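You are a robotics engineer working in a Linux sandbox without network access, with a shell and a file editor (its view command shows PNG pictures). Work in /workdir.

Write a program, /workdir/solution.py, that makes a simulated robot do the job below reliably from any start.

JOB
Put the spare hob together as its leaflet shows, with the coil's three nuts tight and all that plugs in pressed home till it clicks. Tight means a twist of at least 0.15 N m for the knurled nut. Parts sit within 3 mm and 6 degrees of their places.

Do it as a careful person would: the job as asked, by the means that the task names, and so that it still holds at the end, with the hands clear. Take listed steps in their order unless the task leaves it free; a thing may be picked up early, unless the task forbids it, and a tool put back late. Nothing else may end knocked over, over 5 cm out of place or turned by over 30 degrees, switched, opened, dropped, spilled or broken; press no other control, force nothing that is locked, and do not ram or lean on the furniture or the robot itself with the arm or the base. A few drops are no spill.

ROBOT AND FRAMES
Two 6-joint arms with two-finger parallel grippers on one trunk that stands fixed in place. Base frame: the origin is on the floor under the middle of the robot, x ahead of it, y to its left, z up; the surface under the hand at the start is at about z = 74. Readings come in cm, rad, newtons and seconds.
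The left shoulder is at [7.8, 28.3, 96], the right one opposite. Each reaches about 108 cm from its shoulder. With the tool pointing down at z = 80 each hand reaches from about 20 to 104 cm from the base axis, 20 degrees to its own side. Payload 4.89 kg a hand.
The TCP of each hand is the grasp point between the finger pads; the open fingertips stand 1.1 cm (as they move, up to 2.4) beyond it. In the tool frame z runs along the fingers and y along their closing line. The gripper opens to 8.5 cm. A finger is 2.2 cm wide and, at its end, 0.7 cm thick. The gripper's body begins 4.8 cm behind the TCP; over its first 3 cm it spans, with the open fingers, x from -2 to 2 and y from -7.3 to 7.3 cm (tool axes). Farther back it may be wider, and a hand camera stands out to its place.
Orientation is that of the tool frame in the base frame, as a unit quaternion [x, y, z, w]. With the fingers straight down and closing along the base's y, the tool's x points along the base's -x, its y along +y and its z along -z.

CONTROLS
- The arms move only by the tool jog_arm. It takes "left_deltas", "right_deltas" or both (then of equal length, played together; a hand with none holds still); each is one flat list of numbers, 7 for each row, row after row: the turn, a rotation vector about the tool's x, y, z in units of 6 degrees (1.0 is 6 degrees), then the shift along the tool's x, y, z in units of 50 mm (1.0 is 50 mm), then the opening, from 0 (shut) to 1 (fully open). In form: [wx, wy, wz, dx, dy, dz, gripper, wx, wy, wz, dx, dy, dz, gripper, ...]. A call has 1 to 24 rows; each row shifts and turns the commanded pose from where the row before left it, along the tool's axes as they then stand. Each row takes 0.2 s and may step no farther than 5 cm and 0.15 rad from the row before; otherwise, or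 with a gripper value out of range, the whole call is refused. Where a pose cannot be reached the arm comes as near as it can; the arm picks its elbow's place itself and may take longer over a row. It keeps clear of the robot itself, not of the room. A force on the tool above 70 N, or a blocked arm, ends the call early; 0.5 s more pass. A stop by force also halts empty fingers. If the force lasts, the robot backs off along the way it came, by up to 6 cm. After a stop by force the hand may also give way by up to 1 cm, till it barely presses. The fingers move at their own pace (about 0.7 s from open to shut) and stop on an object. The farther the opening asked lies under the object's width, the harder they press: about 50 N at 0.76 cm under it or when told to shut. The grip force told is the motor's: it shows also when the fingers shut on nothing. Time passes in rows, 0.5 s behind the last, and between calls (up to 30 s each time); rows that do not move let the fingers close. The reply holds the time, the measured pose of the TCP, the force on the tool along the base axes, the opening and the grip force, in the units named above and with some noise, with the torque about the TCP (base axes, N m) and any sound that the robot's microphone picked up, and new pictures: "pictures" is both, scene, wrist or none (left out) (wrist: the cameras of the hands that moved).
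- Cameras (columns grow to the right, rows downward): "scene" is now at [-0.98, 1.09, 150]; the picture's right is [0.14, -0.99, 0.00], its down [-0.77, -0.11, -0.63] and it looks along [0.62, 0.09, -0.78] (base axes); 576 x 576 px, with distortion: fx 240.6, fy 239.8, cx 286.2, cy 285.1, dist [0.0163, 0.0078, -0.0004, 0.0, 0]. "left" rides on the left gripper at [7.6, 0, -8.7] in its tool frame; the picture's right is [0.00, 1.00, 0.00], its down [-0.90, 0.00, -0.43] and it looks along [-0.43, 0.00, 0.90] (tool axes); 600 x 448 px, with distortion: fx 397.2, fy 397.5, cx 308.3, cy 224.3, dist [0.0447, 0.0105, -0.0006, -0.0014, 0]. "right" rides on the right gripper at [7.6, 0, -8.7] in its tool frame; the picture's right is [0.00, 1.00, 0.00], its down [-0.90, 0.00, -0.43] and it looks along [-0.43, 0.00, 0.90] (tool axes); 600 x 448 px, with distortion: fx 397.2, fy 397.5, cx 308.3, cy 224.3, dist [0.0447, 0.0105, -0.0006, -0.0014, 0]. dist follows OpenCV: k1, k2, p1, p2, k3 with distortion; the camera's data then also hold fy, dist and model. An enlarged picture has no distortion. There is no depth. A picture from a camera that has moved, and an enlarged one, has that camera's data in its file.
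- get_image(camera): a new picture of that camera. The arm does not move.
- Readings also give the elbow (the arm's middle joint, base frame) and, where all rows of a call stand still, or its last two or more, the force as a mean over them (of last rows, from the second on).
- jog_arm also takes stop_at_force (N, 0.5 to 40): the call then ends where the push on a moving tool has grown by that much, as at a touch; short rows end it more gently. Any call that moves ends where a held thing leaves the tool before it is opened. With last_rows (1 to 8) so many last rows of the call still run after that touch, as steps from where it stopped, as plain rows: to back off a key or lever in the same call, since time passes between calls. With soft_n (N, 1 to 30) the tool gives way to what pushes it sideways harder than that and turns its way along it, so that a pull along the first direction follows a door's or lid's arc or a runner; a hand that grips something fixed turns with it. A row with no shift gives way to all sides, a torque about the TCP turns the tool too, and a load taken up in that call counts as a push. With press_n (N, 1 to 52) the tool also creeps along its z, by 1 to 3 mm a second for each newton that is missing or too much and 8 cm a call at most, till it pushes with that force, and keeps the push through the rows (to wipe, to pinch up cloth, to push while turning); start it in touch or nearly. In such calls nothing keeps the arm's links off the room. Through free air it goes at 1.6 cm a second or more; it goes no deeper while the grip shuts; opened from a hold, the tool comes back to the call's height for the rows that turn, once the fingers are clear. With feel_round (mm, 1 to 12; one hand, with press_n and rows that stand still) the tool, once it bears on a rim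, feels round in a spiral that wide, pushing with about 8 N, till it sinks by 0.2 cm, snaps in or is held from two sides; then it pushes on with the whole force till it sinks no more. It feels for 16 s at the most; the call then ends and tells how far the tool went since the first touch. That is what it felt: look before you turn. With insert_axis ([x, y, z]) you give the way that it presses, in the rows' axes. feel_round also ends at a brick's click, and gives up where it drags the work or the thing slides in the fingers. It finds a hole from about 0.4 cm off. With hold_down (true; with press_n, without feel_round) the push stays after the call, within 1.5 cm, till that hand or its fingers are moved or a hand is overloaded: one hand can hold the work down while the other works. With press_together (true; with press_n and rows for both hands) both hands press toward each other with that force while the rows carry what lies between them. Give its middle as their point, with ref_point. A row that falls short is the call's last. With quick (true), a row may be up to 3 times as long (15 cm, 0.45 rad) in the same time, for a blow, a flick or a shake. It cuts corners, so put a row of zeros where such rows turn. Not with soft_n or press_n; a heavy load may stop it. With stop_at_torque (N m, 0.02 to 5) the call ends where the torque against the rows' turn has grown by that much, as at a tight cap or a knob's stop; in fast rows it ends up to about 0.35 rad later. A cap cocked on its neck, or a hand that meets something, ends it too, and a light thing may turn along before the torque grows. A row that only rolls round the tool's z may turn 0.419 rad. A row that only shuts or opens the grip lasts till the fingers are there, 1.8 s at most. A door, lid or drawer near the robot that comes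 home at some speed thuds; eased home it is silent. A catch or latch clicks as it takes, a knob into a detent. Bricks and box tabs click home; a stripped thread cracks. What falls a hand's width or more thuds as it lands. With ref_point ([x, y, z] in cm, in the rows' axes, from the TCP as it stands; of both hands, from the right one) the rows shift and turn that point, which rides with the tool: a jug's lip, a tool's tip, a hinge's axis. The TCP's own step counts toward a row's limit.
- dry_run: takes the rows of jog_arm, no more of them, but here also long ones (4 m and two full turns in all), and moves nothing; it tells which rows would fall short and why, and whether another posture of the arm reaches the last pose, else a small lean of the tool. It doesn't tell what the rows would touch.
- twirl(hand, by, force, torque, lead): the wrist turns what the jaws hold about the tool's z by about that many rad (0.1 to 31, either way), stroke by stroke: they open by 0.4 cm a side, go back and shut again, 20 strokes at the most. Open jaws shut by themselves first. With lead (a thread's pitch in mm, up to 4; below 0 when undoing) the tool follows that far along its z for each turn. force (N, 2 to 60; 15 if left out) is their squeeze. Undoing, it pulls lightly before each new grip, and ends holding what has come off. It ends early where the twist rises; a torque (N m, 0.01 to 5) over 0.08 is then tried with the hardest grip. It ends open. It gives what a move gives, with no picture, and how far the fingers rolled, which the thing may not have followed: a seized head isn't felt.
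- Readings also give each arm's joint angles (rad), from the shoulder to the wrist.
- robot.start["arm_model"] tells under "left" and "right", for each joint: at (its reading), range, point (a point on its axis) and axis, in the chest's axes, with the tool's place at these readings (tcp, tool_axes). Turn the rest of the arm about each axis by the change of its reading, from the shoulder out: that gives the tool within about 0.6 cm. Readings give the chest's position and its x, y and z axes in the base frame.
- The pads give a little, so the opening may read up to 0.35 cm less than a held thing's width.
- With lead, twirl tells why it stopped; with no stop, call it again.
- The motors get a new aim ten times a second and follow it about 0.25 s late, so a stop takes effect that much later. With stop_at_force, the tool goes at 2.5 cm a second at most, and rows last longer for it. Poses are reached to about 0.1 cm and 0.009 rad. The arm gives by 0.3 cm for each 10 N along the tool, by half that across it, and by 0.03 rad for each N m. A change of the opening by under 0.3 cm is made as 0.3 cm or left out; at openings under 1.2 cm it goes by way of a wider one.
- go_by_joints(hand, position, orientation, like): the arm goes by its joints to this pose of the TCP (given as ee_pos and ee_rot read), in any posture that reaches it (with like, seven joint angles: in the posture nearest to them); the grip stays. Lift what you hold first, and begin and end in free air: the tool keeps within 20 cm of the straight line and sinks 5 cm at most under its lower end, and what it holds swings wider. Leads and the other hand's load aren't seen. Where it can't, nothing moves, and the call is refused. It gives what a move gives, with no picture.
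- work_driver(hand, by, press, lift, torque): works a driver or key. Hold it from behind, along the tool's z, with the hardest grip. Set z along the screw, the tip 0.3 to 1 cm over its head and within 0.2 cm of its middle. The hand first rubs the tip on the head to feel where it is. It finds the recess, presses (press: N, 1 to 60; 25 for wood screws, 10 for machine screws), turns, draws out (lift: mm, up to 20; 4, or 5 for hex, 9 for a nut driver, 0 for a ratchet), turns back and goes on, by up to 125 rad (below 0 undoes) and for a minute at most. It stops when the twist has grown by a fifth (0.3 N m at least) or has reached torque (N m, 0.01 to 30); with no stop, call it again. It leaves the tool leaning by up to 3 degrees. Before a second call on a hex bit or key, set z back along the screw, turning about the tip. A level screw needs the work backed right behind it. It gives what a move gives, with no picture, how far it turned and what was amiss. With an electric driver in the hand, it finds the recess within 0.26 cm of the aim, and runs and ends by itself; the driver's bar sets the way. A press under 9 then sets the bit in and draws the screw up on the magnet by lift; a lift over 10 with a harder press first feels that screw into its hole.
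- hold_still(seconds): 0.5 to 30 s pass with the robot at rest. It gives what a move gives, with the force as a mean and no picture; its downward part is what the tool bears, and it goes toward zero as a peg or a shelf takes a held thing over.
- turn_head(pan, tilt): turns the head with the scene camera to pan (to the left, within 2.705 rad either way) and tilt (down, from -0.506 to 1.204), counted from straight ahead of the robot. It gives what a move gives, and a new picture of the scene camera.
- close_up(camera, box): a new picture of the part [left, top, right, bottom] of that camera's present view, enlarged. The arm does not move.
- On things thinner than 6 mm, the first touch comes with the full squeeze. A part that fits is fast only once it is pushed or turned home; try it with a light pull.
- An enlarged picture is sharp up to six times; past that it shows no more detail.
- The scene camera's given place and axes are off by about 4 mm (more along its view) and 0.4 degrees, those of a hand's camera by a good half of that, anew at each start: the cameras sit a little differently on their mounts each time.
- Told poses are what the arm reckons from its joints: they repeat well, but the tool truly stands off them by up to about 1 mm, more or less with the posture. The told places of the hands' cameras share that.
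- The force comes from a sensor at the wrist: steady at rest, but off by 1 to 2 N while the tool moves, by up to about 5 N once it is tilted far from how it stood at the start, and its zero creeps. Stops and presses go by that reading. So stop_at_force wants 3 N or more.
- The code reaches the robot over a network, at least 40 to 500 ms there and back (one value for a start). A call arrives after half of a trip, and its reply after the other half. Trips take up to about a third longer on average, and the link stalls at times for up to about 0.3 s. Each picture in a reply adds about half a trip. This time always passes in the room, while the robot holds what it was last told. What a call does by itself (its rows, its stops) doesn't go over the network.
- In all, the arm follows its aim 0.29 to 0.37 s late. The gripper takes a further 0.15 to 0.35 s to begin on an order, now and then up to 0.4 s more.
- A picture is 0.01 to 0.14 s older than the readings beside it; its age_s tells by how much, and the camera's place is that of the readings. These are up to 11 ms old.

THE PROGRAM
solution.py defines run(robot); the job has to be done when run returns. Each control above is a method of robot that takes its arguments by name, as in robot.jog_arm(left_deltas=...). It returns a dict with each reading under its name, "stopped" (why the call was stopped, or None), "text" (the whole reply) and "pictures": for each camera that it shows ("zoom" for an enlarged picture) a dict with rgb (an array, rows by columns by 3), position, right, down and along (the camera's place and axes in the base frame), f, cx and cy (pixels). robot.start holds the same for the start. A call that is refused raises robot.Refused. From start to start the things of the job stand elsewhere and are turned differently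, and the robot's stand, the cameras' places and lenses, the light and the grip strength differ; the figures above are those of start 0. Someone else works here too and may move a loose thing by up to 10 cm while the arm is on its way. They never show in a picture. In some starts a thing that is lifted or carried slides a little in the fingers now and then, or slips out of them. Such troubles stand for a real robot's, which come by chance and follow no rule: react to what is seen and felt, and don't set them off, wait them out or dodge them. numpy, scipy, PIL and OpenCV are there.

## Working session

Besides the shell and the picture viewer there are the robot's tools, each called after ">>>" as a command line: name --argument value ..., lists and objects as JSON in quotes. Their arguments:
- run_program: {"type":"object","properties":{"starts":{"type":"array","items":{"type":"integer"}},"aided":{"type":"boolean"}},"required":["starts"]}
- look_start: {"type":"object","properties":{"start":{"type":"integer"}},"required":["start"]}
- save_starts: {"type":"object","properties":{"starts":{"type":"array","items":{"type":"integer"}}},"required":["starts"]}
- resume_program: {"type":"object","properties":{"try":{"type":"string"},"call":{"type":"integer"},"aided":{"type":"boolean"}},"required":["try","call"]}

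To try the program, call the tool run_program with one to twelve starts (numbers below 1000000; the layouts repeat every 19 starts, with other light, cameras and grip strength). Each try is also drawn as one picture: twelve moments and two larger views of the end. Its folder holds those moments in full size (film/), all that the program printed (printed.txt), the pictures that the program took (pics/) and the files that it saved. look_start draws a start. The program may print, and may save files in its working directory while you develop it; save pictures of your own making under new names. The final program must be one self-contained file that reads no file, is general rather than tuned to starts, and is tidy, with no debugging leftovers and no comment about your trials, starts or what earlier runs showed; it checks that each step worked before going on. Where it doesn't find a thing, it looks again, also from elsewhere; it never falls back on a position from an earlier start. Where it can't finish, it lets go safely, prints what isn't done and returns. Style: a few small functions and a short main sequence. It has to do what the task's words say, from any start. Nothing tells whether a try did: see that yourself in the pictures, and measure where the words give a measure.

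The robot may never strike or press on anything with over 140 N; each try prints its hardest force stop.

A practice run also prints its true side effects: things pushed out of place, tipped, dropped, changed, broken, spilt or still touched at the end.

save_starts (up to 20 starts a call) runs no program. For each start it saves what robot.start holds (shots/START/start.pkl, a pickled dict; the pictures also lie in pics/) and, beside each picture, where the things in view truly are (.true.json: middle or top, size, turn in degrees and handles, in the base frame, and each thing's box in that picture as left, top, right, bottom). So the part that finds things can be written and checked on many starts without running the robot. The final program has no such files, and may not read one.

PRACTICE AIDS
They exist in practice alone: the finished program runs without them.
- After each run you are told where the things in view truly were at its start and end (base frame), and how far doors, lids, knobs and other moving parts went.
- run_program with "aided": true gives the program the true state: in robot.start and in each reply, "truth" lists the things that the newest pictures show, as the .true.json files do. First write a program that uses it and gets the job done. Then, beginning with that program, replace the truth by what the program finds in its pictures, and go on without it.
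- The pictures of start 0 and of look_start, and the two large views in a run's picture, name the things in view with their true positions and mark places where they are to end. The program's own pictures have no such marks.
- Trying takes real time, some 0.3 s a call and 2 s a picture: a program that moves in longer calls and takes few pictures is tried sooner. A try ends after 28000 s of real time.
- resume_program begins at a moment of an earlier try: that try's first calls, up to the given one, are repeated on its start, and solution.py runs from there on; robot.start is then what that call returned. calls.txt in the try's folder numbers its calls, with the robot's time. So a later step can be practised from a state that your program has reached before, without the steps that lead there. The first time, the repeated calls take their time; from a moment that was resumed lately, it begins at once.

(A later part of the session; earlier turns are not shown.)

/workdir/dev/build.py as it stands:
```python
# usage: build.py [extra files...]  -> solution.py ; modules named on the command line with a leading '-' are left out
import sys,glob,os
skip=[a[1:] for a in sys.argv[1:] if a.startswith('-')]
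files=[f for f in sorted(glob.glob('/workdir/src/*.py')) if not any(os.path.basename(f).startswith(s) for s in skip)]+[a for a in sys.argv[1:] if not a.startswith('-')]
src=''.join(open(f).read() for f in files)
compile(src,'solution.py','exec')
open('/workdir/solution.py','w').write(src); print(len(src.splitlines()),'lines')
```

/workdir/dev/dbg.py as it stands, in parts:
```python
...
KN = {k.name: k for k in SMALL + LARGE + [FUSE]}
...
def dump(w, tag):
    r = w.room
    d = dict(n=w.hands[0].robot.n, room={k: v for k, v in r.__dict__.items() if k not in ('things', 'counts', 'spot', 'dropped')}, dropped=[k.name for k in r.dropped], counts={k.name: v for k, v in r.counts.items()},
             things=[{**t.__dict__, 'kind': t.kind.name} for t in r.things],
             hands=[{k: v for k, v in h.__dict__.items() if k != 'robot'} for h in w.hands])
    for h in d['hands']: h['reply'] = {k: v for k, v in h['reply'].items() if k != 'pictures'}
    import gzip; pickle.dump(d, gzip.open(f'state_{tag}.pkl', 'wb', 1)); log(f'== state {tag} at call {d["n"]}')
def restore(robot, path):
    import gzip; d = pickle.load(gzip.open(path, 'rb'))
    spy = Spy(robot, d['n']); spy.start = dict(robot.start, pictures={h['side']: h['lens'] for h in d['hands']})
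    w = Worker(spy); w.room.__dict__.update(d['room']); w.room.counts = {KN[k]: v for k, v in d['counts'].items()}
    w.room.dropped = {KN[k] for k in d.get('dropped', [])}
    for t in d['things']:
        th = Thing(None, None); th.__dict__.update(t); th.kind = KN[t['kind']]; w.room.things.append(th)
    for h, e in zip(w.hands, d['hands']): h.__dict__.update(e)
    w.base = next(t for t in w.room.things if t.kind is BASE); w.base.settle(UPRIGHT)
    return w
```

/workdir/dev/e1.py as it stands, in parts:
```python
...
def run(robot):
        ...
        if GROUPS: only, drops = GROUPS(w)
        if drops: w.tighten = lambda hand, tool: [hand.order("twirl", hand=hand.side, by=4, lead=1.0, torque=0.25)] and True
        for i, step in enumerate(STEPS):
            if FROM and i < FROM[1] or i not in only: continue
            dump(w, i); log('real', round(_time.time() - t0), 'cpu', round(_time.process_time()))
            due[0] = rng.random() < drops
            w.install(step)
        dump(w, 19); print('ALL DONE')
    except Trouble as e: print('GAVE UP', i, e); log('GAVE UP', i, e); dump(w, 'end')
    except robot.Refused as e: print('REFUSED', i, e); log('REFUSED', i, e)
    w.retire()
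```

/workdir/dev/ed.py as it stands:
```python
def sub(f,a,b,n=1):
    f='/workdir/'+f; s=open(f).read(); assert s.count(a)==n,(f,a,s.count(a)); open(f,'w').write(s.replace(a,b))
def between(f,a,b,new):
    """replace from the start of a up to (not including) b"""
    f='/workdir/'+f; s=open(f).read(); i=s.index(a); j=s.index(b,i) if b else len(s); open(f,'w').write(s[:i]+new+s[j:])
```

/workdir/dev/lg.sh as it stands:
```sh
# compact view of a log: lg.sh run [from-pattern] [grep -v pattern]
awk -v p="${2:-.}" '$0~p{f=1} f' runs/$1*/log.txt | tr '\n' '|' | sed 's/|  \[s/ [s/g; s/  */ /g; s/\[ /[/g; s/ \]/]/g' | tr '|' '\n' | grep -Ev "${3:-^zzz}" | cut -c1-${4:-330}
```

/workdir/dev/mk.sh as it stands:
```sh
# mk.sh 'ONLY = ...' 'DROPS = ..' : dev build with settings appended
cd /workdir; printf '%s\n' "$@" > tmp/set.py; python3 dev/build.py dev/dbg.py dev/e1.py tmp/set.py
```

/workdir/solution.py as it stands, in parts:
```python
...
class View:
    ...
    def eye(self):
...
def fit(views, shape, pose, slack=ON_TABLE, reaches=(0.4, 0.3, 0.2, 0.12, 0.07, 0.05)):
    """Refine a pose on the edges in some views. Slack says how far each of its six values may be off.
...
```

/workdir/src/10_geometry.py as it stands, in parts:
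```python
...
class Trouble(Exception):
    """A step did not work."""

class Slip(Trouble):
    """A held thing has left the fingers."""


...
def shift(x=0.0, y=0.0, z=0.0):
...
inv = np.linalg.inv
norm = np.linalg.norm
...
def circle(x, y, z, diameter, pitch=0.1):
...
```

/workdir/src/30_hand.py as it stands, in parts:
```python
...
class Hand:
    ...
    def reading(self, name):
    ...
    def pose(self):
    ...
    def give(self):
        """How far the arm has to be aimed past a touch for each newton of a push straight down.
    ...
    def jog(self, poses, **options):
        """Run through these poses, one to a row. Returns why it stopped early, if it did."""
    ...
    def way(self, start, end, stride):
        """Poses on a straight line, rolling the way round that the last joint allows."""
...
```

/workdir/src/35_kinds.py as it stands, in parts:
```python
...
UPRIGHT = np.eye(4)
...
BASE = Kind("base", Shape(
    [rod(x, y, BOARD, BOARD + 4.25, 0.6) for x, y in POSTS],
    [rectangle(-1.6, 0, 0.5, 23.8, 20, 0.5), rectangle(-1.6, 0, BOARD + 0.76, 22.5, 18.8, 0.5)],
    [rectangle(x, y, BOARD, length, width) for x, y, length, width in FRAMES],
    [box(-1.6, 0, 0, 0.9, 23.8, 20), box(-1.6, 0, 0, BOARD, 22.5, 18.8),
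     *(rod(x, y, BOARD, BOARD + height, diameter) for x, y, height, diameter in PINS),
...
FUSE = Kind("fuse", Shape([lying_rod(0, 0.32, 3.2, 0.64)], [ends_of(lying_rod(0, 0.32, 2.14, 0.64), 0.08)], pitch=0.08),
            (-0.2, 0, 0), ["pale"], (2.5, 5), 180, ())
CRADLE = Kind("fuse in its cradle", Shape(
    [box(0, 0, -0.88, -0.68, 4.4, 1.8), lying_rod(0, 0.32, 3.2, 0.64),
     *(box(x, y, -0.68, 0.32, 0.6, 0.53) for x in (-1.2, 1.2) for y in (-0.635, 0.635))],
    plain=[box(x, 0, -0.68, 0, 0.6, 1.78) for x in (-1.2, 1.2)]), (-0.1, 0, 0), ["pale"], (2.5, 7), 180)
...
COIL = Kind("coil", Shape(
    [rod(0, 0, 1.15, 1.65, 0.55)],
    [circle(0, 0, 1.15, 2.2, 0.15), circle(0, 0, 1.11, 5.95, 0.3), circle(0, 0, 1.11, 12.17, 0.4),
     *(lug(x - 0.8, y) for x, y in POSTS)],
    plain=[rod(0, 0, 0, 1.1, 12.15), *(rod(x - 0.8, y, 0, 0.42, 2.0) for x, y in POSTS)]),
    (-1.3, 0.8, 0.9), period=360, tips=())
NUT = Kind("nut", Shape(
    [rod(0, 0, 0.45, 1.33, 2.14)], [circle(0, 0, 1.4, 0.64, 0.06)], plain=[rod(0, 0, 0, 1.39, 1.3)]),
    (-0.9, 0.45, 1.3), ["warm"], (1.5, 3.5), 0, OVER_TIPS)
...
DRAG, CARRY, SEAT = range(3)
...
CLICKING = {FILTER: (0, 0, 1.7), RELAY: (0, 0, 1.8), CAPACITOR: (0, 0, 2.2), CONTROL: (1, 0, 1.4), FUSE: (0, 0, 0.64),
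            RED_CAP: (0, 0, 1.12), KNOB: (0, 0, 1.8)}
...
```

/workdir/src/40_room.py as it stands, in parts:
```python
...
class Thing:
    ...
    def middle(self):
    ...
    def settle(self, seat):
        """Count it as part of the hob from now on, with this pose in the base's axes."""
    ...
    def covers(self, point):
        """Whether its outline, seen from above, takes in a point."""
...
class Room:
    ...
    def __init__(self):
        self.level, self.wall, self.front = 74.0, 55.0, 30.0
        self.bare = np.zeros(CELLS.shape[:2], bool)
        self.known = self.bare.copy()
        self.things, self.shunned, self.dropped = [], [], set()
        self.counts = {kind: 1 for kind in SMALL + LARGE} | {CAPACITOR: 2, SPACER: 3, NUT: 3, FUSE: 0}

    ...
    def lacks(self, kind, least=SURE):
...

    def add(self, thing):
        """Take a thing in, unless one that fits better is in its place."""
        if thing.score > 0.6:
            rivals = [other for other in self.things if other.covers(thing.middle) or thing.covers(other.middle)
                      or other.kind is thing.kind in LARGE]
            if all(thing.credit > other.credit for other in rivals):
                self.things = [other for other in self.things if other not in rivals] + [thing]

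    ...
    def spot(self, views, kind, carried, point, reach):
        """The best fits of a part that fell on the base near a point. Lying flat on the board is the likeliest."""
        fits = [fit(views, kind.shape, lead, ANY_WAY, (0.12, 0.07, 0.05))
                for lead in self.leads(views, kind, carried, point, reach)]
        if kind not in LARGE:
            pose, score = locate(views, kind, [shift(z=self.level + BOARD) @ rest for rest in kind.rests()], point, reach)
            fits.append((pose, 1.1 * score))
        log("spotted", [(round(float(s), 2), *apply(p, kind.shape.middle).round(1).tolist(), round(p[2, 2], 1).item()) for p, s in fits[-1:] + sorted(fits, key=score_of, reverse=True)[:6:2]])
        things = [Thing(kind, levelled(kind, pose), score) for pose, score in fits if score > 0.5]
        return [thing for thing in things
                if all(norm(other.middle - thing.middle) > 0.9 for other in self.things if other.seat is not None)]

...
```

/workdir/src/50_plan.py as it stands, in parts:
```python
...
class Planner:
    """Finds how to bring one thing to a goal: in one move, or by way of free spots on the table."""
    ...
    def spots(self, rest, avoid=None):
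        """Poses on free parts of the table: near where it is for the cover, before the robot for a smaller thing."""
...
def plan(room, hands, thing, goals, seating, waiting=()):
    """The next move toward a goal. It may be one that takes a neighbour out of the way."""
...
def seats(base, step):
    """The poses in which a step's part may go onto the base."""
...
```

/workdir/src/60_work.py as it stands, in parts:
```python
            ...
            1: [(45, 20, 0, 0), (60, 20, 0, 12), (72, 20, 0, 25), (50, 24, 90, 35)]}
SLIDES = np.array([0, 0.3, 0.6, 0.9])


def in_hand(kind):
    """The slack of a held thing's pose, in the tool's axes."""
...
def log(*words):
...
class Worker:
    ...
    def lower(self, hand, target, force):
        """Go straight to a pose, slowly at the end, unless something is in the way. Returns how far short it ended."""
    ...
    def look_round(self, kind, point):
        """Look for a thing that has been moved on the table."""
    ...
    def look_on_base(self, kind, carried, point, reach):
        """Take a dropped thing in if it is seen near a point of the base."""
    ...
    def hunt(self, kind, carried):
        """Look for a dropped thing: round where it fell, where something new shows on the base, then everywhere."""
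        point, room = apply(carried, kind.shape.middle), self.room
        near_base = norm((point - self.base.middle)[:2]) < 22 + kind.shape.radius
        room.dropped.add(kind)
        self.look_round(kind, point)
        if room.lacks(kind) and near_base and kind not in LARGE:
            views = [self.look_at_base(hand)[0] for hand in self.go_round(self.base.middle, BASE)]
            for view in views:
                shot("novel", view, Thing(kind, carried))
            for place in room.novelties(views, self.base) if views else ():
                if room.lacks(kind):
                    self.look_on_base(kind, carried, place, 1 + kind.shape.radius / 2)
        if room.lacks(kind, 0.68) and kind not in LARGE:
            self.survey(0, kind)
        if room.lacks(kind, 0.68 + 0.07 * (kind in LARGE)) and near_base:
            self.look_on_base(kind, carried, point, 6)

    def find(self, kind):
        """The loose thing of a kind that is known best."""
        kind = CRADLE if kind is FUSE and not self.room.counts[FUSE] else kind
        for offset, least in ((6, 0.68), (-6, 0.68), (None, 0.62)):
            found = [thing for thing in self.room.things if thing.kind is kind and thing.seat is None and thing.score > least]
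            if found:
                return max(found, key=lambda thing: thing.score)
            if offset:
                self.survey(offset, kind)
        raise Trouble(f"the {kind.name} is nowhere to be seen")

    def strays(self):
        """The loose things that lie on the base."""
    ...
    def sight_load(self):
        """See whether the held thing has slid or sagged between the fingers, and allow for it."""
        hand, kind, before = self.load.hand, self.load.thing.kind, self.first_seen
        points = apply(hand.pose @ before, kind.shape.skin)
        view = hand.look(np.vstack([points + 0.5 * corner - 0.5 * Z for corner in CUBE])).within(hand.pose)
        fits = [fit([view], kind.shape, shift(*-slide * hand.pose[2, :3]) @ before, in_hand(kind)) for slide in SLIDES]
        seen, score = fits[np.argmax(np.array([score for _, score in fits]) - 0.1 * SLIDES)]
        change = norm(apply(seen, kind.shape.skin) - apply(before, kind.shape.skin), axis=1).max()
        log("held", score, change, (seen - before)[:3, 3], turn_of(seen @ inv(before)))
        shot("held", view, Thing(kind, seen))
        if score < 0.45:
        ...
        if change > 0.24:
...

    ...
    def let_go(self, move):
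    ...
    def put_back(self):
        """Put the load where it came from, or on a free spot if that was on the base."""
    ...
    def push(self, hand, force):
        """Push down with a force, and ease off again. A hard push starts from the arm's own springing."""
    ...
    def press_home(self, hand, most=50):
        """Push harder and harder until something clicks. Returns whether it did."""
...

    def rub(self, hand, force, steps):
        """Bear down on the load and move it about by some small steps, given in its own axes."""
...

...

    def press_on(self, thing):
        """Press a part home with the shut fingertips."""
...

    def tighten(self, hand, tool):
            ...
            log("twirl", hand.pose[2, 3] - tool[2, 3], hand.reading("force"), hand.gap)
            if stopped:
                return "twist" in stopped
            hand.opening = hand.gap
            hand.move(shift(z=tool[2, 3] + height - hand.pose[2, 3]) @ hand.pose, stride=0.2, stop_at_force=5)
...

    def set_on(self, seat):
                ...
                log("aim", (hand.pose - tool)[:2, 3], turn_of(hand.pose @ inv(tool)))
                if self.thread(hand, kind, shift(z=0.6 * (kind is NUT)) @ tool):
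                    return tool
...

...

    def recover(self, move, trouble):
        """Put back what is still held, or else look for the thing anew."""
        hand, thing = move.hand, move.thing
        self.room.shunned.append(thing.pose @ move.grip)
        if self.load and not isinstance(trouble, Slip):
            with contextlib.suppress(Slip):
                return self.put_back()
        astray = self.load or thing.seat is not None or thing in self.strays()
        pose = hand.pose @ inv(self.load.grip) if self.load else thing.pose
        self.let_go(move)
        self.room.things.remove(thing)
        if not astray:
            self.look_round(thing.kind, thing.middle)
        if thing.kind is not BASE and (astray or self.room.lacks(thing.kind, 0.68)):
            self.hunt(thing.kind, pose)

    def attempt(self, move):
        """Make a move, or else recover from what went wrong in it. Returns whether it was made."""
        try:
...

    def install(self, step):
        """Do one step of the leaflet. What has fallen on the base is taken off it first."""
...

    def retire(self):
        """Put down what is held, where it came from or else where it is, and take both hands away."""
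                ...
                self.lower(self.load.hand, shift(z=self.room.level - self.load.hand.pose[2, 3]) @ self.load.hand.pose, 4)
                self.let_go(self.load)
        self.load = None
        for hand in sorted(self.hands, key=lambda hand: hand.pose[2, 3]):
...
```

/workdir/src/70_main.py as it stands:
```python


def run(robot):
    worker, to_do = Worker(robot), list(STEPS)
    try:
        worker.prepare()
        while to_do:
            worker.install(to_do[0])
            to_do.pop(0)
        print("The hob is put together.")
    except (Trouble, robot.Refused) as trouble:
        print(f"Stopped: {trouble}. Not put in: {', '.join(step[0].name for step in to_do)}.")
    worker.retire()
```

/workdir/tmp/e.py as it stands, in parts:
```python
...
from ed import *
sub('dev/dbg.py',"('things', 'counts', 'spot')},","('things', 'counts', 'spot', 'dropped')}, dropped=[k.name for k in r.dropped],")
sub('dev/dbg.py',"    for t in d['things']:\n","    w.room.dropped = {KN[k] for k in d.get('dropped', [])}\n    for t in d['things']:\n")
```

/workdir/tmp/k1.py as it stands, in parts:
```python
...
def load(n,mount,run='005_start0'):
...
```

```bash
cd /workdir && python3 - <<'EOF'
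exec(open('/workdir/dev/ed.py').read())
W='src/60_work.py'
between(W,'    def rub(self, hand, force, steps):','    def press_on(self, thing):','''    def rub(self, hand):
        """Bear down on the load and move it round a small circle, so that it slips off any ledge."""
        start = hand.pose
        borne = shift(*10 * hand.give()) @ start
        hand.move(borne, *(shift(*point) @ borne for point in circle(0, 0, 0, 0.4)[:, :3]), borne, start, stride=0.3)

    def bear_down(self, hand, kind, tool, most):
        """Lower the load and push it, with so much force at most. Returns whether the hand has come down to its pose."""
        short = self.lower(hand, tool, 5)
        log("lowered", short, hand.reading("force"), bool(hand.reply["stopped"]))
        if kind is COIL and short < 0.8:
            self.rub(hand)
            log("rubbed", self.lower(hand, tool, 5))
        if kind in CLICKING and short < 1:
            self.press_home(hand, most)
        else:
            self.push(hand, 5 if kind is NUT else 9)
        log("depth", (hand.pose - tool)[:3, 3], hand.reading("torque"))
        return hand.pose[2, 3] < tool[2, 3] + 0.28

    def thread(self, hand, kind, tool):
        """Lower the load onto its pegs or pins, feeling round for them if need be. Returns whether they went in."""
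        if self.bear_down(hand, kind, tool, 38) and kind not in CLICKING or hand.clicked:
            return True
        hand.jog([hand.pose] * 2, press_n=8, feel_round=3, insert_axis=(-hand.pose[2, :3]).tolist())
        log("felt", (hand.pose - tool)[:3, 3])
        return self.bear_down(hand, kind, shift(*(hand.pose - tool)[:2, 3]) @ tool, 50) or hand.clicked

    def clip_in(self, hand, kind, tool):
        """Press the fuse into its clips, trying a little to either end if it rests on one. Returns whether it is down."""
        for along, most in ((0, 24), (0.25, 24), (-0.25, 24), (0, 38)):
            aim = tool @ inv(self.load.grip) @ shift(along) @ self.load.grip
            hand.move(shift(z=tool[2, 3] + 1.1 - hand.pose[2, 3]) @ hand.pose, stride=0.5)
            hand.settle(shift(z=1.1) @ aim)
            down = self.bear_down(hand, kind, aim, most)
            if hand.clicked:
                return True
        return down

''')
sub(W,'''                if self.thread(hand, kind, shift(z=0.6 * (kind is NUT)) @ tool):''','''                if (self.clip_in if kind is FUSE else self.thread)(hand, kind, shift(z=0.6 * (kind is NUT)) @ tool):''')
sub(W,'''            if stopped:
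                return "twist" in stopped
''','''            if stopped and height > 0.1 and hand.pose[2, 3] > tool[2, 3] + 0.33:
                raise Stuck("a nut binds before it is down")
            if stopped:
                return "twist" in stopped
''')
sub('src/10_geometry.py','''class Slip(Trouble):''','''class Stuck(Exception):
    """The job cannot be carried on."""


class Slip(Trouble):''')
sub(W,'''        fits = [fit([view], kind.shape, shift(*-slide * hand.pose[2, :3]) @ before, in_hand(kind)) for slide in SLIDES]
        seen, score = fits[np.argmax(np.array([score for _, score in fits]) - 0.1 * SLIDES)]
''','''        slides = [-way * hand.pose[2, :3] for way in (0, 0.3, 0.6, 0.9)]
        slides += [way * before[:3, 0] for way in (-0.3, 0.3) if kind is FUSE]
        fits = [fit([view], kind.shape, shift(*slide) @ before, in_hand(kind)) for slide in slides]
        seen, score = fits[np.argmax([score for _, score in fits] - 0.1 * norm(slides, axis=1))]
''')
sub(W,'SLIDES = np.array([0, 0.3, 0.6, 0.9])\n','')
between(W,'    def recover(self, move, trouble):','    def attempt(self, move):','''    def recover(self, move, trouble):
        """Put back what is still held, or else look for the thing anew."""
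        hand, thing = move.hand, move.thing
        self.room.shunned.append(thing.pose @ move.grip)
        if self.load and not isinstance(trouble, Slip):
            with contextlib.suppress(Slip):
                return self.put_back()
        carried = hand.pose @ inv(self.load.grip) if self.load else None
        self.let_go(move)
        if carried is None:
            return self.look_again(thing)
        self.room.things.remove(thing)
        self.room.dropped[thing.kind] = carried
        return self.hunt(thing.kind, carried)

''')
sub(W,'''    def find(self, kind):''','''    def look_again(self, thing):
        """Forget a thing and look for it anew, first where it was thought to be."""
        kind, room = thing.kind, self.room
        on_base = kind is not BASE and self.base.covers(thing.middle)
        room.things.remove(thing)
        room.missed.append(thing)
        if on_base:
            room.dropped.setdefault(kind, thing.pose)
            self.look_on_base(kind, thing.pose, thing.middle, 1.0)
        else:
            self.look_round(kind, thing.middle)
        if kind is not BASE and room.lacks(kind, 0.68):
            self.hunt(kind, room.dropped.setdefault(kind, thing.pose))

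    def find(self, kind):''')
sub(W,"        room.dropped.add(kind)\n","")
between(W,'    def install(self, step):','    def retire(self):','''    def next_move(self, thing, step):
        """The next move for a step's part or for one that has to come off the base. None if there is no way."""
        due = thing.kind is step[0] or thing.kind is CRADLE
        goals = seats(self.base.pose, step) if due else Planner(self.room, self.hands, thing).spots(UPRIGHT)
        try:
            return plan(self.room, self.hands, thing, goals, due)
        except Trouble as trouble:
            print(f"Looking again: {trouble}.")
            log("NO PLAN", trouble, thing.middle, thing.pose[2, :3])
            return None

    def install(self, step):
        """Do one step of the leaflet. What has fallen on the base is taken off it first."""
        kind, self.room.shunned = step[0], []
        for _ in range(16):
            thing = next(iter(self.strays()), None) or self.find(kind)
            goal = next(filter(thing.sits_in, seats(self.base.pose, step)), None)
            if goal is not None and thing.kind is kind and kind not in (*CLICKING, NUT):
                return thing.settle(inv(self.base.pose) @ goal)
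            move = self.next_move(thing, step)
            if not move:
                self.room.shunned = []
                self.look_again(thing)
            elif self.attempt(move) and move.use == SEAT:
                return
        raise Trouble(f"the {kind.name} would not go to its place")

''')
R='src/40_room.py'
sub(R,"        self.things, self.shunned, self.dropped = [], [], set()\n","        self.things, self.missed, self.shunned, self.dropped = [], [], [], {}\n")
sub(R,'''        if thing.score > 0.6:
            rivals''','''        if thing.score > 0.6 and not self.phantom(thing):
            rivals''')
sub(R,'''    def add(self, thing):''','''    def phantom(self, thing):
        """Whether such a thing has been sought in this place in vain, time and again."""
        return sum(other.kind is thing.kind and other.seat is None and norm(other.middle - thing.middle) < 1
                   for other in self.missed) >= 3

    def add(self, thing):''')
sub(R,'''        return [thing for thing in things
                if all(''','''        return [thing for thing in things if not self.phantom(thing)
                and all(''')
sub('src/70_main.py','(Trouble, robot.Refused)','(Trouble, Stuck, robot.Refused)')
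sub('dev/dbg.py',"'spot', 'dropped')}, dropped=[k.name for k in r.dropped]","'spot', 'dropped', 'missed')}, dropped={k.name: p for k, p in r.dropped.items()}")
sub('dev/dbg.py',"w.room.dropped = {KN[k] for k in d.get('dropped', [])}","w.room.dropped = {KN[k]: np.eye(4) if isinstance(d['dropped'], list) else d['dropped'][k] for k in d.get('dropped', [])}")
sub('dev/e1.py',"except Trouble as e: print('GAVE UP'","except (Trouble, Stuck) as e: print('GAVE UP'")
EOF
grep -n "Stuck\|def retire" -A0 src/*.py
```

```text
src/10_geometry.py:23:class Stuck(Exception):
--
src/60_work.py:400:                raise Stuck("a nut binds before it is down")
--
src/60_work.py:527:    def retire(self):
--
src/70_main.py:11:    except (Trouble, Stuck, robot.Refused) as trouble:
```

```bash
cd /workdir && python3 - <<'EOF'
exec(open('/workdir/dev/ed.py').read())
sub('src/60_work.py','''                raise Stuck("a nut''','''                self.let_go(self.load)
                raise Stuck("a nut''')
EOF
cat > tmp/x.py <<'EOF'
def GROUPS(w):
    f = int(w.hands[0].lens['f'] * 100); real = w.clip_in; n = [0]; mode = int(round(w.base.middle[0] / 5)) % 4
    log('MODE', mode)
    def clip_in(hand, kind, tool):
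        n[0] += 1
        if n[0] > 1: return real(hand, kind, tool)
        along = (tool @ inv(w.load.grip))[:3, 0]; off = .35 * (1 if mode % 2 else -1); log('OFFSET', off)
        tool = shift(*off * along) @ tool
        if mode < 2: return real(hand, kind, tool)
        hand.settle(shift(z=1.1) @ tool); w.bear_down(hand, kind, tool, 24); return True
    w.clip_in = clip_in
    return (8,), 0
EOF
python3 dev/build.py dev/dbg.py dev/e1.py tmp/x.py; grep -h "^room" runs/023*/log.txt | grep -o "('base', [0-9.]*"
```

```text
1896 lines
('base', 72.0
('base', 87.0
('base', 77.0
('base', 67.0
('base', 77.0
('base', 67.0
('base', 77.0
('base', 77.0
```

>>> run_program --starts '[38,39,40,41]' --aided true

```text
start 38: the program ran to its end; ended at 476 s after 286 calls; force stops 0; side effects: none; picture: runs/029_start38/film.png
truly, at the start (base frame, cm): fan middle [67.8, -12.7, 74.7], turned 96.0 degrees; heat sink middle [92.6, -28.7, 75.2], turned -175.0 degrees; copper choke middle [47.6, 14.1, 74.7], turned -77.0 degrees; copper coil middle [82.4, -9.9, 74.9], turned -99.0 degrees; white spacer middle [50.2, -20.1, 75.4], turned -115.0 degrees; white spacer middle [84.5, -32.2, 75.4], turned -63.0 degrees; white spacer middle [82.5, -25.7, 75.4], turned 78.0 degrees; glass-topped cover middle [75.9, 46.7, 77.7], turned 87.0 degrees; black capacitor middle [87.8, 19.0, 74.8], turned 105.0 degrees; black capacitor middle [69.9, -23.6, 74.8], turned 40.0 degrees; blue relay middle [48.4, -26.1, 74.9], turned -9.0 degrees; yellow filter middle [49.8, -30.4, 74.6], turned 62.0 degrees; fuse middle [60.8, 47.8, 75.2], turned -90.0 degrees; control board middle [45.6, 25.2, 75.2], turned 45.0 degrees; knurled nut middle [59.7, -5.0, 74.7],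 turned -84.0 degrees; knurled nut middle [45.5, -8.3, 74.7], turned -143.0 degrees
truly, at the end (base frame, cm): fan middle [67.8, -12.7, 74.7], turned 96.0 degrees; heat sink middle [92.6, -28.7, 75.2], turned -175.0 degrees; copper choke middle [47.6, 14.1, 74.7], turned -77.0 degrees; copper coil middle [82.4, -9.9, 74.9], turned -99.0 degrees; white spacer middle [50.2, -20.1, 75.4], turned -115.0 degrees; white spacer middle [84.5, -32.2, 75.4], turned -63.0 degrees; white spacer middle [82.5, -25.7, 75.4], turned 78.0 degrees; glass-topped cover middle [80.0, 42.0, 77.7], turned 150.0 degrees; black capacitor middle [87.8, 19.0, 74.8], turned 105.0 degrees; black capacitor middle [69.9, -23.6, 74.8], turned 40.0 degrees; blue relay middle [48.4, -26.1, 74.9], turned -9.0 degrees; yellow filter middle [49.8, -30.4, 74.6], turned 62.0 degrees; fuse middle [69.1, 13.3, 76.5], turned -90.0 degrees; control board middle [45.6, 25.2, 75.2], turned 45.0 degrees; knurled nut middle [59.7, -5.0, 74.7], turned -84.0 degrees; knurled nut middle [45.5, -8.3, 74.7], turned -143.0 degrees
Trying again: the fuse does not sit right.
ALL DONE

start 39: the program ran to its end; ended at 450 s after 268 calls; force stops 0; side effects: none; picture: runs/029_start39/film.png
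truly, at the start (base frame, cm): fan middle [87.2, -20.9, 74.7], turned 0.0 degrees; heat sink middle [77.4, -15.5, 75.2], turned 72.0 degrees; copper choke middle [67.3, 15.2, 74.7], turned -35.0 degrees; copper coil middle [99.5, -8.6, 74.9], turned -92.0 degrees; white spacer middle [60.6, -2.5, 75.4], turned -32.0 degrees; white spacer middle [77.0, -6.7, 75.4], turned 137.0 degrees; white spacer middle [81.9, -8.5, 75.4], turned -12.0 degrees; glass-topped cover middle [94.5, 38.3, 77.7], turned 2.0 degrees; black capacitor middle [68.9, -32.3, 74.8], turned -123.0 degrees; black capacitor middle [86.4, -10.2, 74.8], turned 162.0 degrees; blue relay middle [68.1, -22.0, 74.9], turned -160.0 degrees; yellow filter middle [81.1, -25.3, 74.6], turned 168.0 degrees; fuse middle [75.8, 47.8, 75.2], turned -90.0 degrees; control board middle [68.3, 3.7, 75.2], turned -88.0 degrees; knurled nut middle [74.7, -25.5, 74.7], turned -105.0 degrees; knurled nut middle [65.6, -14.6, 74.7], turned -96.0 degrees
truly, at the end (base frame, cm): fan middle [87.2, -20.9, 74.7], turned 0.0 degrees; heat sink middle [77.4, -15.5, 75.2], turned 72.0 degrees; copper choke middle [59.7, 15.0, 74.7], turned -32.0 degrees; copper coil middle [99.5, -8.6, 74.9], turned -92.0 degrees; white spacer middle [60.6, -2.5, 75.4], turned -32.0 degrees; white spacer middle [77.0, -6.7, 75.4], turned 137.0 degrees; white spacer middle [81.9, -8.5, 75.4], turned -12.0 degrees; glass-topped cover middle [94.5, 38.3, 77.7], turned 2.0 degrees; black capacitor middle [68.9, -32.3, 74.8], turned -123.0 degrees; black capacitor middle [86.4, -10.2, 74.8], turned 162.0 degrees; blue relay middle [68.1, -22.0, 74.9], turned -160.0 degrees; yellow filter middle [81.1, -25.3, 74.6], turned 168.0 degrees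; fuse middle [75.3, 10.5, 76.5], turned 90.0 degrees; control board middle [58.1, 6.1, 77.4], turned -90.0 degrees; knurled nut middle [74.7, -25.5, 74.7], turned -105.0 degrees; knurled nut middle [65.6, -14.6, 74.7], turned -96.0 degrees
Trying again: the hand does not hold the choke.
Trying again: the fuse does not sit right.
ALL DONE

start 40: the program ran to its end; ended at 313 s after 238 calls; force stops 0; side effects: none; picture: runs/029_start40/film.png
truly, at the start (base frame, cm): fan middle [83.9, -24.9, 74.7], turned -72.0 degrees; heat sink middle [84.5, -32.2, 75.2], turned 161.0 degrees; copper choke middle [56.1, 6.1, 74.7], turned 156.0 degrees; copper coil middle [87.9, -8.0, 74.9], turned -80.0 degrees; white spacer middle [72.5, -0.2, 75.4], turned 146.0 degrees; white spacer middle [59.7, -40.8, 75.4], turned -163.0 degrees; white spacer middle [72.5, -14.0, 75.4], turned -27.0 degrees; glass-topped cover middle [82.4, 43.1, 77.7], turned -109.0 degrees; black capacitor middle [54.8, -12.2, 74.8], turned 48.0 degrees; black capacitor middle [69.3, -8.4, 74.8], turned -21.0 degrees; blue relay middle [94.8, -24.5, 74.9], turned 57.0 degrees; yellow filter middle [64.4, -13.8, 74.6], turned -17.0 degrees; fuse middle [65.8, 47.8, 75.2], turned -90.0 degrees; control board middle [50.7, 20.1, 75.2], turned -81.0 degrees; knurled nut middle [63.9, -21.7, 74.7], turned 165.0 degrees; knurled nut middle [70.8, -19.6, 74.7], turned -176.0 degrees
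truly, at the end (base frame, cm): fan middle [83.9, -24.9, 74.7], turned -72.0 degrees; heat sink middle [84.5, -32.2, 75.2], turned 161.0 degrees; copper choke middle [56.1, 6.1, 74.7], turned 156.0 degrees; copper coil middle [87.9, -8.0, 74.9], turned -80.0 degrees; white spacer middle [72.5, -0.2, 75.4], turned 146.0 degrees; white spacer middle [59.7, -40.8, 75.4], turned -163.0 degrees; white spacer middle [72.5, -14.0, 75.4], turned -27.0 degrees; glass-topped cover middle [84.0, 40.0, 77.7], turned 165.0 degrees; black capacitor middle [54.8, -12.2, 74.8], turned 48.0 degrees; black capacitor middle [69.3, -8.4, 74.8], turned -21.0 degrees; blue relay middle [94.8, -24.5, 74.9], turned 57.0 degrees; yellow filter middle [64.4, -13.8, 74.6], turned -17.0 degrees; fuse middle [74.0, 13.4, 76.5], turned -90.0 degrees; control board middle [50.7, 20.1, 75.2], turned -81.0 degrees; knurled nut middle [63.9, -21.7, 74.7], turned 165.0 degrees; knurled nut middle [70.8, -19.6, 74.7], turned -176.0 degrees
Trying again: the fuse does not sit right.
ALL DONE

start 41: the program ran to its end; ended at 375 s after 309 calls; force stops 0; side effects: none; picture: runs/029_start41/film.png
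truly, at the start (base frame, cm): fan middle [84.8, 6.7, 74.7], turned -75.0 degrees; heat sink middle [61.1, -7.3, 75.2], turned 145.0 degrees; copper choke middle [67.7, -34.8, 74.7], turned -7.0 degrees; copper coil middle [75.8, -12.2, 74.9], turned -96.0 degrees; white spacer middle [57.0, -15.0, 75.4], turned -111.0 degrees; white spacer middle [50.7, 1.2, 75.4], turned 125.0 degrees; white spacer middle [50.7, 17.0, 75.4], turned -53.0 degrees; glass-topped cover middle [73.3, 36.2, 77.7], turned 91.0 degrees; black capacitor middle [89.6, -17.7, 74.8], turned -41.0 degrees; black capacitor middle [55.7, -25.5, 74.8], turned -159.0 degrees; blue relay middle [41.3, -37.4, 74.9], turned -121.0 degrees; yellow filter middle [46.9, -19.7, 74.6], turned 41.0 degrees; control board middle [62.8, 54.7, 75.2], turned 157.0 degrees; knurled nut middle [52.9, -12.5, 74.7], turned 143.0 degrees; knurled nut middle [60.5, -23.8, 74.7], turned -148.0 degrees; knurled nut middle [78.2, -35.6, 74.7], turned 170.0 degrees
truly, at the end (base frame, cm): fan middle [84.8, 6.7, 74.7], turned -75.0 degrees; heat sink middle [61.1, -7.3, 75.2], turned 145.0 degrees; copper choke middle [67.7, -34.8, 74.7], turned -7.0 degrees; copper coil middle [75.8, -12.2, 74.9], turned -96.0 degrees; white spacer middle [57.0, -15.0, 75.4], turned -111.0 degrees; white spacer middle [50.7, 1.2, 75.4], turned 125.0 degrees; white spacer middle [50.7, 17.0, 75.4], turned -53.0 degrees; glass-topped cover middle [73.3, 36.2, 77.7], turned 91.0 degrees; black capacitor middle [89.6, -17.7, 74.8], turned -41.0 degrees; black capacitor middle [55.7, -25.5, 74.8], turned -159.0 degrees; blue relay middle [41.3, -37.4, 74.9], turned -121.0 degrees; yellow filter middle [46.9, -19.7, 74.6], turned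 41.0 degrees; fuse middle [63.6, 13.4, 76.5], turned -90.0 degrees; control board middle [62.8, 54.7, 75.2], turned 157.0 degrees; knurled nut middle [52.9, -12.5, 74.7], turned 143.0 degrees; knurled nut middle [60.5, -23.8, 74.7], turned -148.0 degrees
Trying again: the fuse does not sit right.
ALL DONE
```

```bash
cd /workdir; for s in 38 39 40 41; do echo "=== $s"; sh dev/lg.sh 029_start$s MODE '^(==|real|base|spotted|TRUTH)' 130 | head -48; done
```

```text
=== 38
MODE 2
MOVE left cover 1 0.60 [75.87 46.58 80.65] [80. 42.]
sight cover 0.84 [0.06 0.18] -0.03 [s001]
grip 0.01 2.01 2.00 45.20
gripped 0.80 [-0. -0.04] -0.12 [s002]
put 0.43 [0.0, -0.9, -2.2]
MOVE left fuse in its cradle 2 0.35 [60.76 47.84 74.76] [69.08 13.26]
sight fuse in its cradle 0.87 [-0.01 -0.11] 0.05 [s003]
grip 0.04 0.65 0.64 44.30
gripped 0.83 [0.07 0.02] 0.00 [s004]
held 0.86 0.06 [0.04 0. 0.04] [0. 0.85 0.] [s005]
aim [0.01 -0.03] [-0.02 -0.18 0.04]
OFFSET -0.35
lowered 0.53 [0.7, -1.5, -0.5] True
pushed 12 79.33 False
pushed 24 79.19 False
depth [0.01 -0.05 0.36] [0.04, 0.22, -0.1]
seated False 0.36
review 0.79 [-0.01 -0.06] -0.43 [s008]
tips 0.37
pushed 12 79.61 False
pushed 24 79.59 False
pushed 38 79.61 False
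pushed 50 79.61 False
TROUBLE the fuse does not sit right [68.94 13.24 84.03]
HUNT fuse [69.09 13.21 76.51] 1.00
best 0.88 [69.09 13.58 76.75] 0.99 [s010] [s011] [s012] [s013] [s014] [s015]
MOVE left fuse 2 0.35 [69.09 13.58 76.75] [69.09 13.21]
sight fuse 0.92 [-0.04 0.11] 0.16 [s016]
rival 0.64 1.00 0.99
grip -0.00 0.65 0.64 44.90
gripped 0.72 [0.05 -0.03] 0.00 [s017]
held 0.90 0.12 [0.08 0.06 -0.05] [-0. 0.4 0.] [s018]
aim [0.02 -0.05] [-0.16 0.23 0.08]
lowered 0.30 [-1.8, 0.7, 0.8] True
 #283 jog_arm heard: snap
pushed 12 78.75 True
depth [-0. 0.09 -0.01] [-0.23, -0.29, -0.16]
seated True -0.01
=== 39
MODE 0
MOVE left fuse in its cradle 2 0.35 [75.85 47.97 74.76] [75.46 10.71]
sight fuse in its cradle 0.87 [-0.13 -0.23] -0.44 [s005]
grip -0.01 0.63 0.64 53.20
gripped 0.80 [0.03 -0.01] 0.00 [s006]
held 0.90 0.22 [-0.12 -0.01 0.18] [0. -0.24 -0.] [s007]
aim [-0.03 -0.04] [-0.31 0.41 0.16]
OFFSET -0.35
lowered 0.45 [-0.4, 0.0, 1.2] True
pushed 12 79.20 False
pushed 24 78.99 False
depth [0.07 0.09 0.2] [-0.16, 0.05, 0.08]
lowered 0.23 [0.0, 2.0, -3.0] False
pushed 12 78.99 False
pushed 24 78.97 False
depth [-0.02 -0.09 0.18] [-0.12, -0.01, -0.05]
lowered 0.27 [-0.4, 0.0, -2.3] True
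pushed 12 78.99 False
pushed 24 78.98 False
depth [0.04 0.01 0.19] [-0.18, 0.06, 0.04]
lowered 0.25 [0.2, -0.1, -4.2] True
pushed 12 78.99 False
pushed 24 78.98 False
pushed 38 78.97 False
depth [-0. -0.03 0.18] [-0.05, 0.07, -0.01]
seated False 0.18
review 0.77 [0.01 0.08] 0.32 [s010]
tips 0.37
pushed 12 79.62 False
pushed 24 79.60 False
pushed 38 79.59 False
pushed 50 79.59 False
TROUBLE the fuse does not sit right [75.44 10.47 84.07]
HUNT fuse [75.54 10.53 76.51] 1.00
best 0.87 [75.55 10.3 76.79] 0.98 [s012] [s013] [s014] [s015] [s016] [s017]
MOVE left fuse 2 0.35 [75.55 10.3 76.79] [75.54 10.53]
sight fuse 0.93 [0.03 -0.04] 0.28 [s018]
rival 0.66 1.00 0.98
grip -0.00 0.63 0.64 53.30
gripped 0.80 [-0.01 0.05] 0.00 [s019]
held 0.89 0.08 [0.02 -0.06 -0.04] [-0. -0.51 -0.] [s020]
aim [0.05 0.01] [-0.2 -0.14 -0.08]
lowered 0.43 [-1.2, -2.7, 0.8] True
pushed 12 79.04 False
 #265 jog_arm heard: snap
pushed 24 78.80 True
depth [0.01 -0.07 0.04] [0.29, -0.05, 0.04]
seated True 0.04
=== 40
MODE 3
MOVE left cover 1 0.60 [82.39 43.01 80.65] [84. 40.]
sight cover 0.89 [0.05 0.02] 0.07 [s001]
grip 0.09 1.99 2.00 43.50
gripped 0.87 [-0.05 0.02] -0.01 [s002]
put 0.41 [0.3, 0.1, -2.5]
MOVE left fuse in its cradle 2 0.35 [65.76 47.93 74.76] [73.9 13.29]
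sight fuse in its cradle 0.87 [-0.01 -0.19] -0.30 [s003]
grip -0.06 0.65 0.64 54.00
gripped 0.86 [0.04 -0.03] 0.00 [s004]
held 0.87 0.19 [0.11 -0.09 -0.1] [0. -0.53 0.] [s005]
aim [-0.02 -0.] [0.08 0.16 0.17]
OFFSET 0.35
lowered 0.48 [0.8, -0.7, 0.9] True
pushed 12 79.17 False
pushed 24 79.17 False
depth [0.06 -0.02 0.44] [0.04, 0.17, -0.08]
seated False 0.44
review 0.74 [0.04 0.11] 3.16 [s008]
tips 0.40
pushed 12 79.66 False
pushed 24 79.64 False
pushed 38 79.63 False
pushed 50 79.60 False
TROUBLE the fuse does not sit right [73.77 13.11 84.04]
HUNT fuse [73.98 13.24 76.51] 1.00
best 0.86 [73.99 12.79 76.78] 0.99 [s010] [s011] [s012] [s013] [s014] [s015]
MOVE left fuse 2 0.35 [73.99 12.79 76.78] [73.98 13.24]
sight fuse 0.93 [-0. 0.04] -0.68 [s016]
rival 0.75 1.00 0.99
grip 0.01 0.65 0.64 54.00
gripped 0.89 [0.06 0.04] 0.00 [s017]
held 0.90 0.10 [-0.01 0.09 0.03] [0. -0.07 -0.] [s018]
aim [-0.03 -0.03] [-0.05 0.17 -0.05]
lowered 0.38 [-0.1, 0.0, -1.6] True
pushed 12 79.05 False
 #235 jog_arm heard: snap
pushed 24 78.83 True
depth [-0.01 0.08 0.01] [-0.11, -0.1, -0.01]
seated True 0.01
=== 41
MODE 1
MOVE left fuse in its cradle 2 0.35 [55.59 47.78 74.76] [64.01 13.31]
sight fuse in its cradle 0.85 [0.1 -0.01] -0.22 [s001]
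grip 0.08 0.65 0.64 60.00
gripped 0.71 [0.01 -0.03] 0.00 [s002]
held 0.90 0.07 [0.04 0.01 -0.03] [-0. -0.64 -0.] [s003]
aim [0.02 -0.05] [-0. -0. -0.15]
OFFSET 0.35
lowered 0.44 [0.5, 0.7, 0.9] True
pushed 12 79.06 False
pushed 24 79.06 False
depth [0.04 0. 0.2] [-0.11, 0.08, 0.03]
lowered 0.22 [1.0, 0.9, 1.3] True
pushed 12 78.98 False
pushed 24 78.96 False
depth [0.02 -0.05 0.1] [-0.12, 0.08, 0.03]
lowered 0.42 [0.8, 0.0, -0.3] True
pushed 12 79.01 False
pushed 24 79.01 False
depth [0.04 0.07 0.15] [-0.15, 0.11, 0.08]
lowered 0.23 [-0.3, 0.9, -1.6] False
pushed 12 79.02 False
pushed 24 79.02 False
pushed 38 78.98 False
depth [0.01 0.02 0.12] [-0.02, 0.17, 0.09]
seated False 0.12
review 0.85 [0.01 0.16] 0.06 [s006]
tips 0.34
pushed 12 79.57 False
pushed 24 79.57 False
pushed 38 79.55 False
pushed 50 79.52 False
TROUBLE the fuse does not sit right [63.75 13.56 84.07]
HUNT fuse [63.87 13.47 76.51] 1.00
best 0.85 [63.87 13.71 76.84] 0.98 [s008] [s009] [s010] [s011] [s012] [s013]
MOVE left fuse 2 0.35 [63.87 13.71 76.84] [63.87 13.47]
sight fuse 0.91 [0.03 0.02] -0.24 [s014]
rival 0.69 1.00 0.98
grip 0.05 0.65 0.64 60.10
gripped 0.83 [0.04 -0.05] 0.00 [s015]
held 0.81 0.09 [-0.03 0.04 0.05] [-0. 0.87 0.] [s016]
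aim [0.02 0.03] [0.28 -0.1 0.]
lowered 0.45 [-0.7, -1.1, -1.9] True
pushed 12 78.72 False
pushed 24 78.63 False
depth [0.05 -0.11 -0.07] [-0.06, -0.14, 0.08]
lowered 0.07 [-1.6, -2.0, -5.8] False
pushed 12 78.75 False
```

```bash
cd /workdir && sh dev/lg.sh 029_start41 MODE '^(==|real|base|spotted|TRUTH)' 130 | tail -n +49; python3 - <<'EOF'
exec(open('/workdir/dev/ed.py').read())
W='src/60_work.py'
between(W,'    def clip_in(self','    def press_on(self','')
sub(W,'(self.clip_in if kind is FUSE else self.thread)','self.thread')
sub(W,'''        if self.bear_down(hand, kind, tool, 38) and kind not in CLICKING or hand.clicked:
            return True
''','''        if self.bear_down(hand, kind, tool, 38) and kind not in CLICKING or hand.clicked:
            return True
        if kind is FUSE:
            return hand.pose[2, 3] < tool[2, 3] + 0.5
''')
EOF
python3 dev/build.py dev/dbg.py dev/e2.py
```

```text
pushed 24 78.66 False
depth [-0.04 -0.01 -0.04] [-0.02, -0.14, 0.05]
lowered 0.07 [-1.3, -1.5, -5.8] False
pushed 12 78.77 False
pushed 24 78.65 False
depth [-0.03 0.05 -0.05] [-0.04, -0.16, 0.09]
lowered 0.19 [-2.3, -0.8, -2.1] False
pushed 12 78.72 False
pushed 24 78.67 False
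pushed 38 78.65 False
depth [0.01 -0.11 -0.05] [-0.02, -0.12, 0.05]
seated False -0.05
review 0.85 [-0.01 -0.03] 0.01 [s019]
tips 0.27
pushed 12 79.51 False
 #307 jog_arm heard: snap
pushed 24 79.14 True
1839 lines
```

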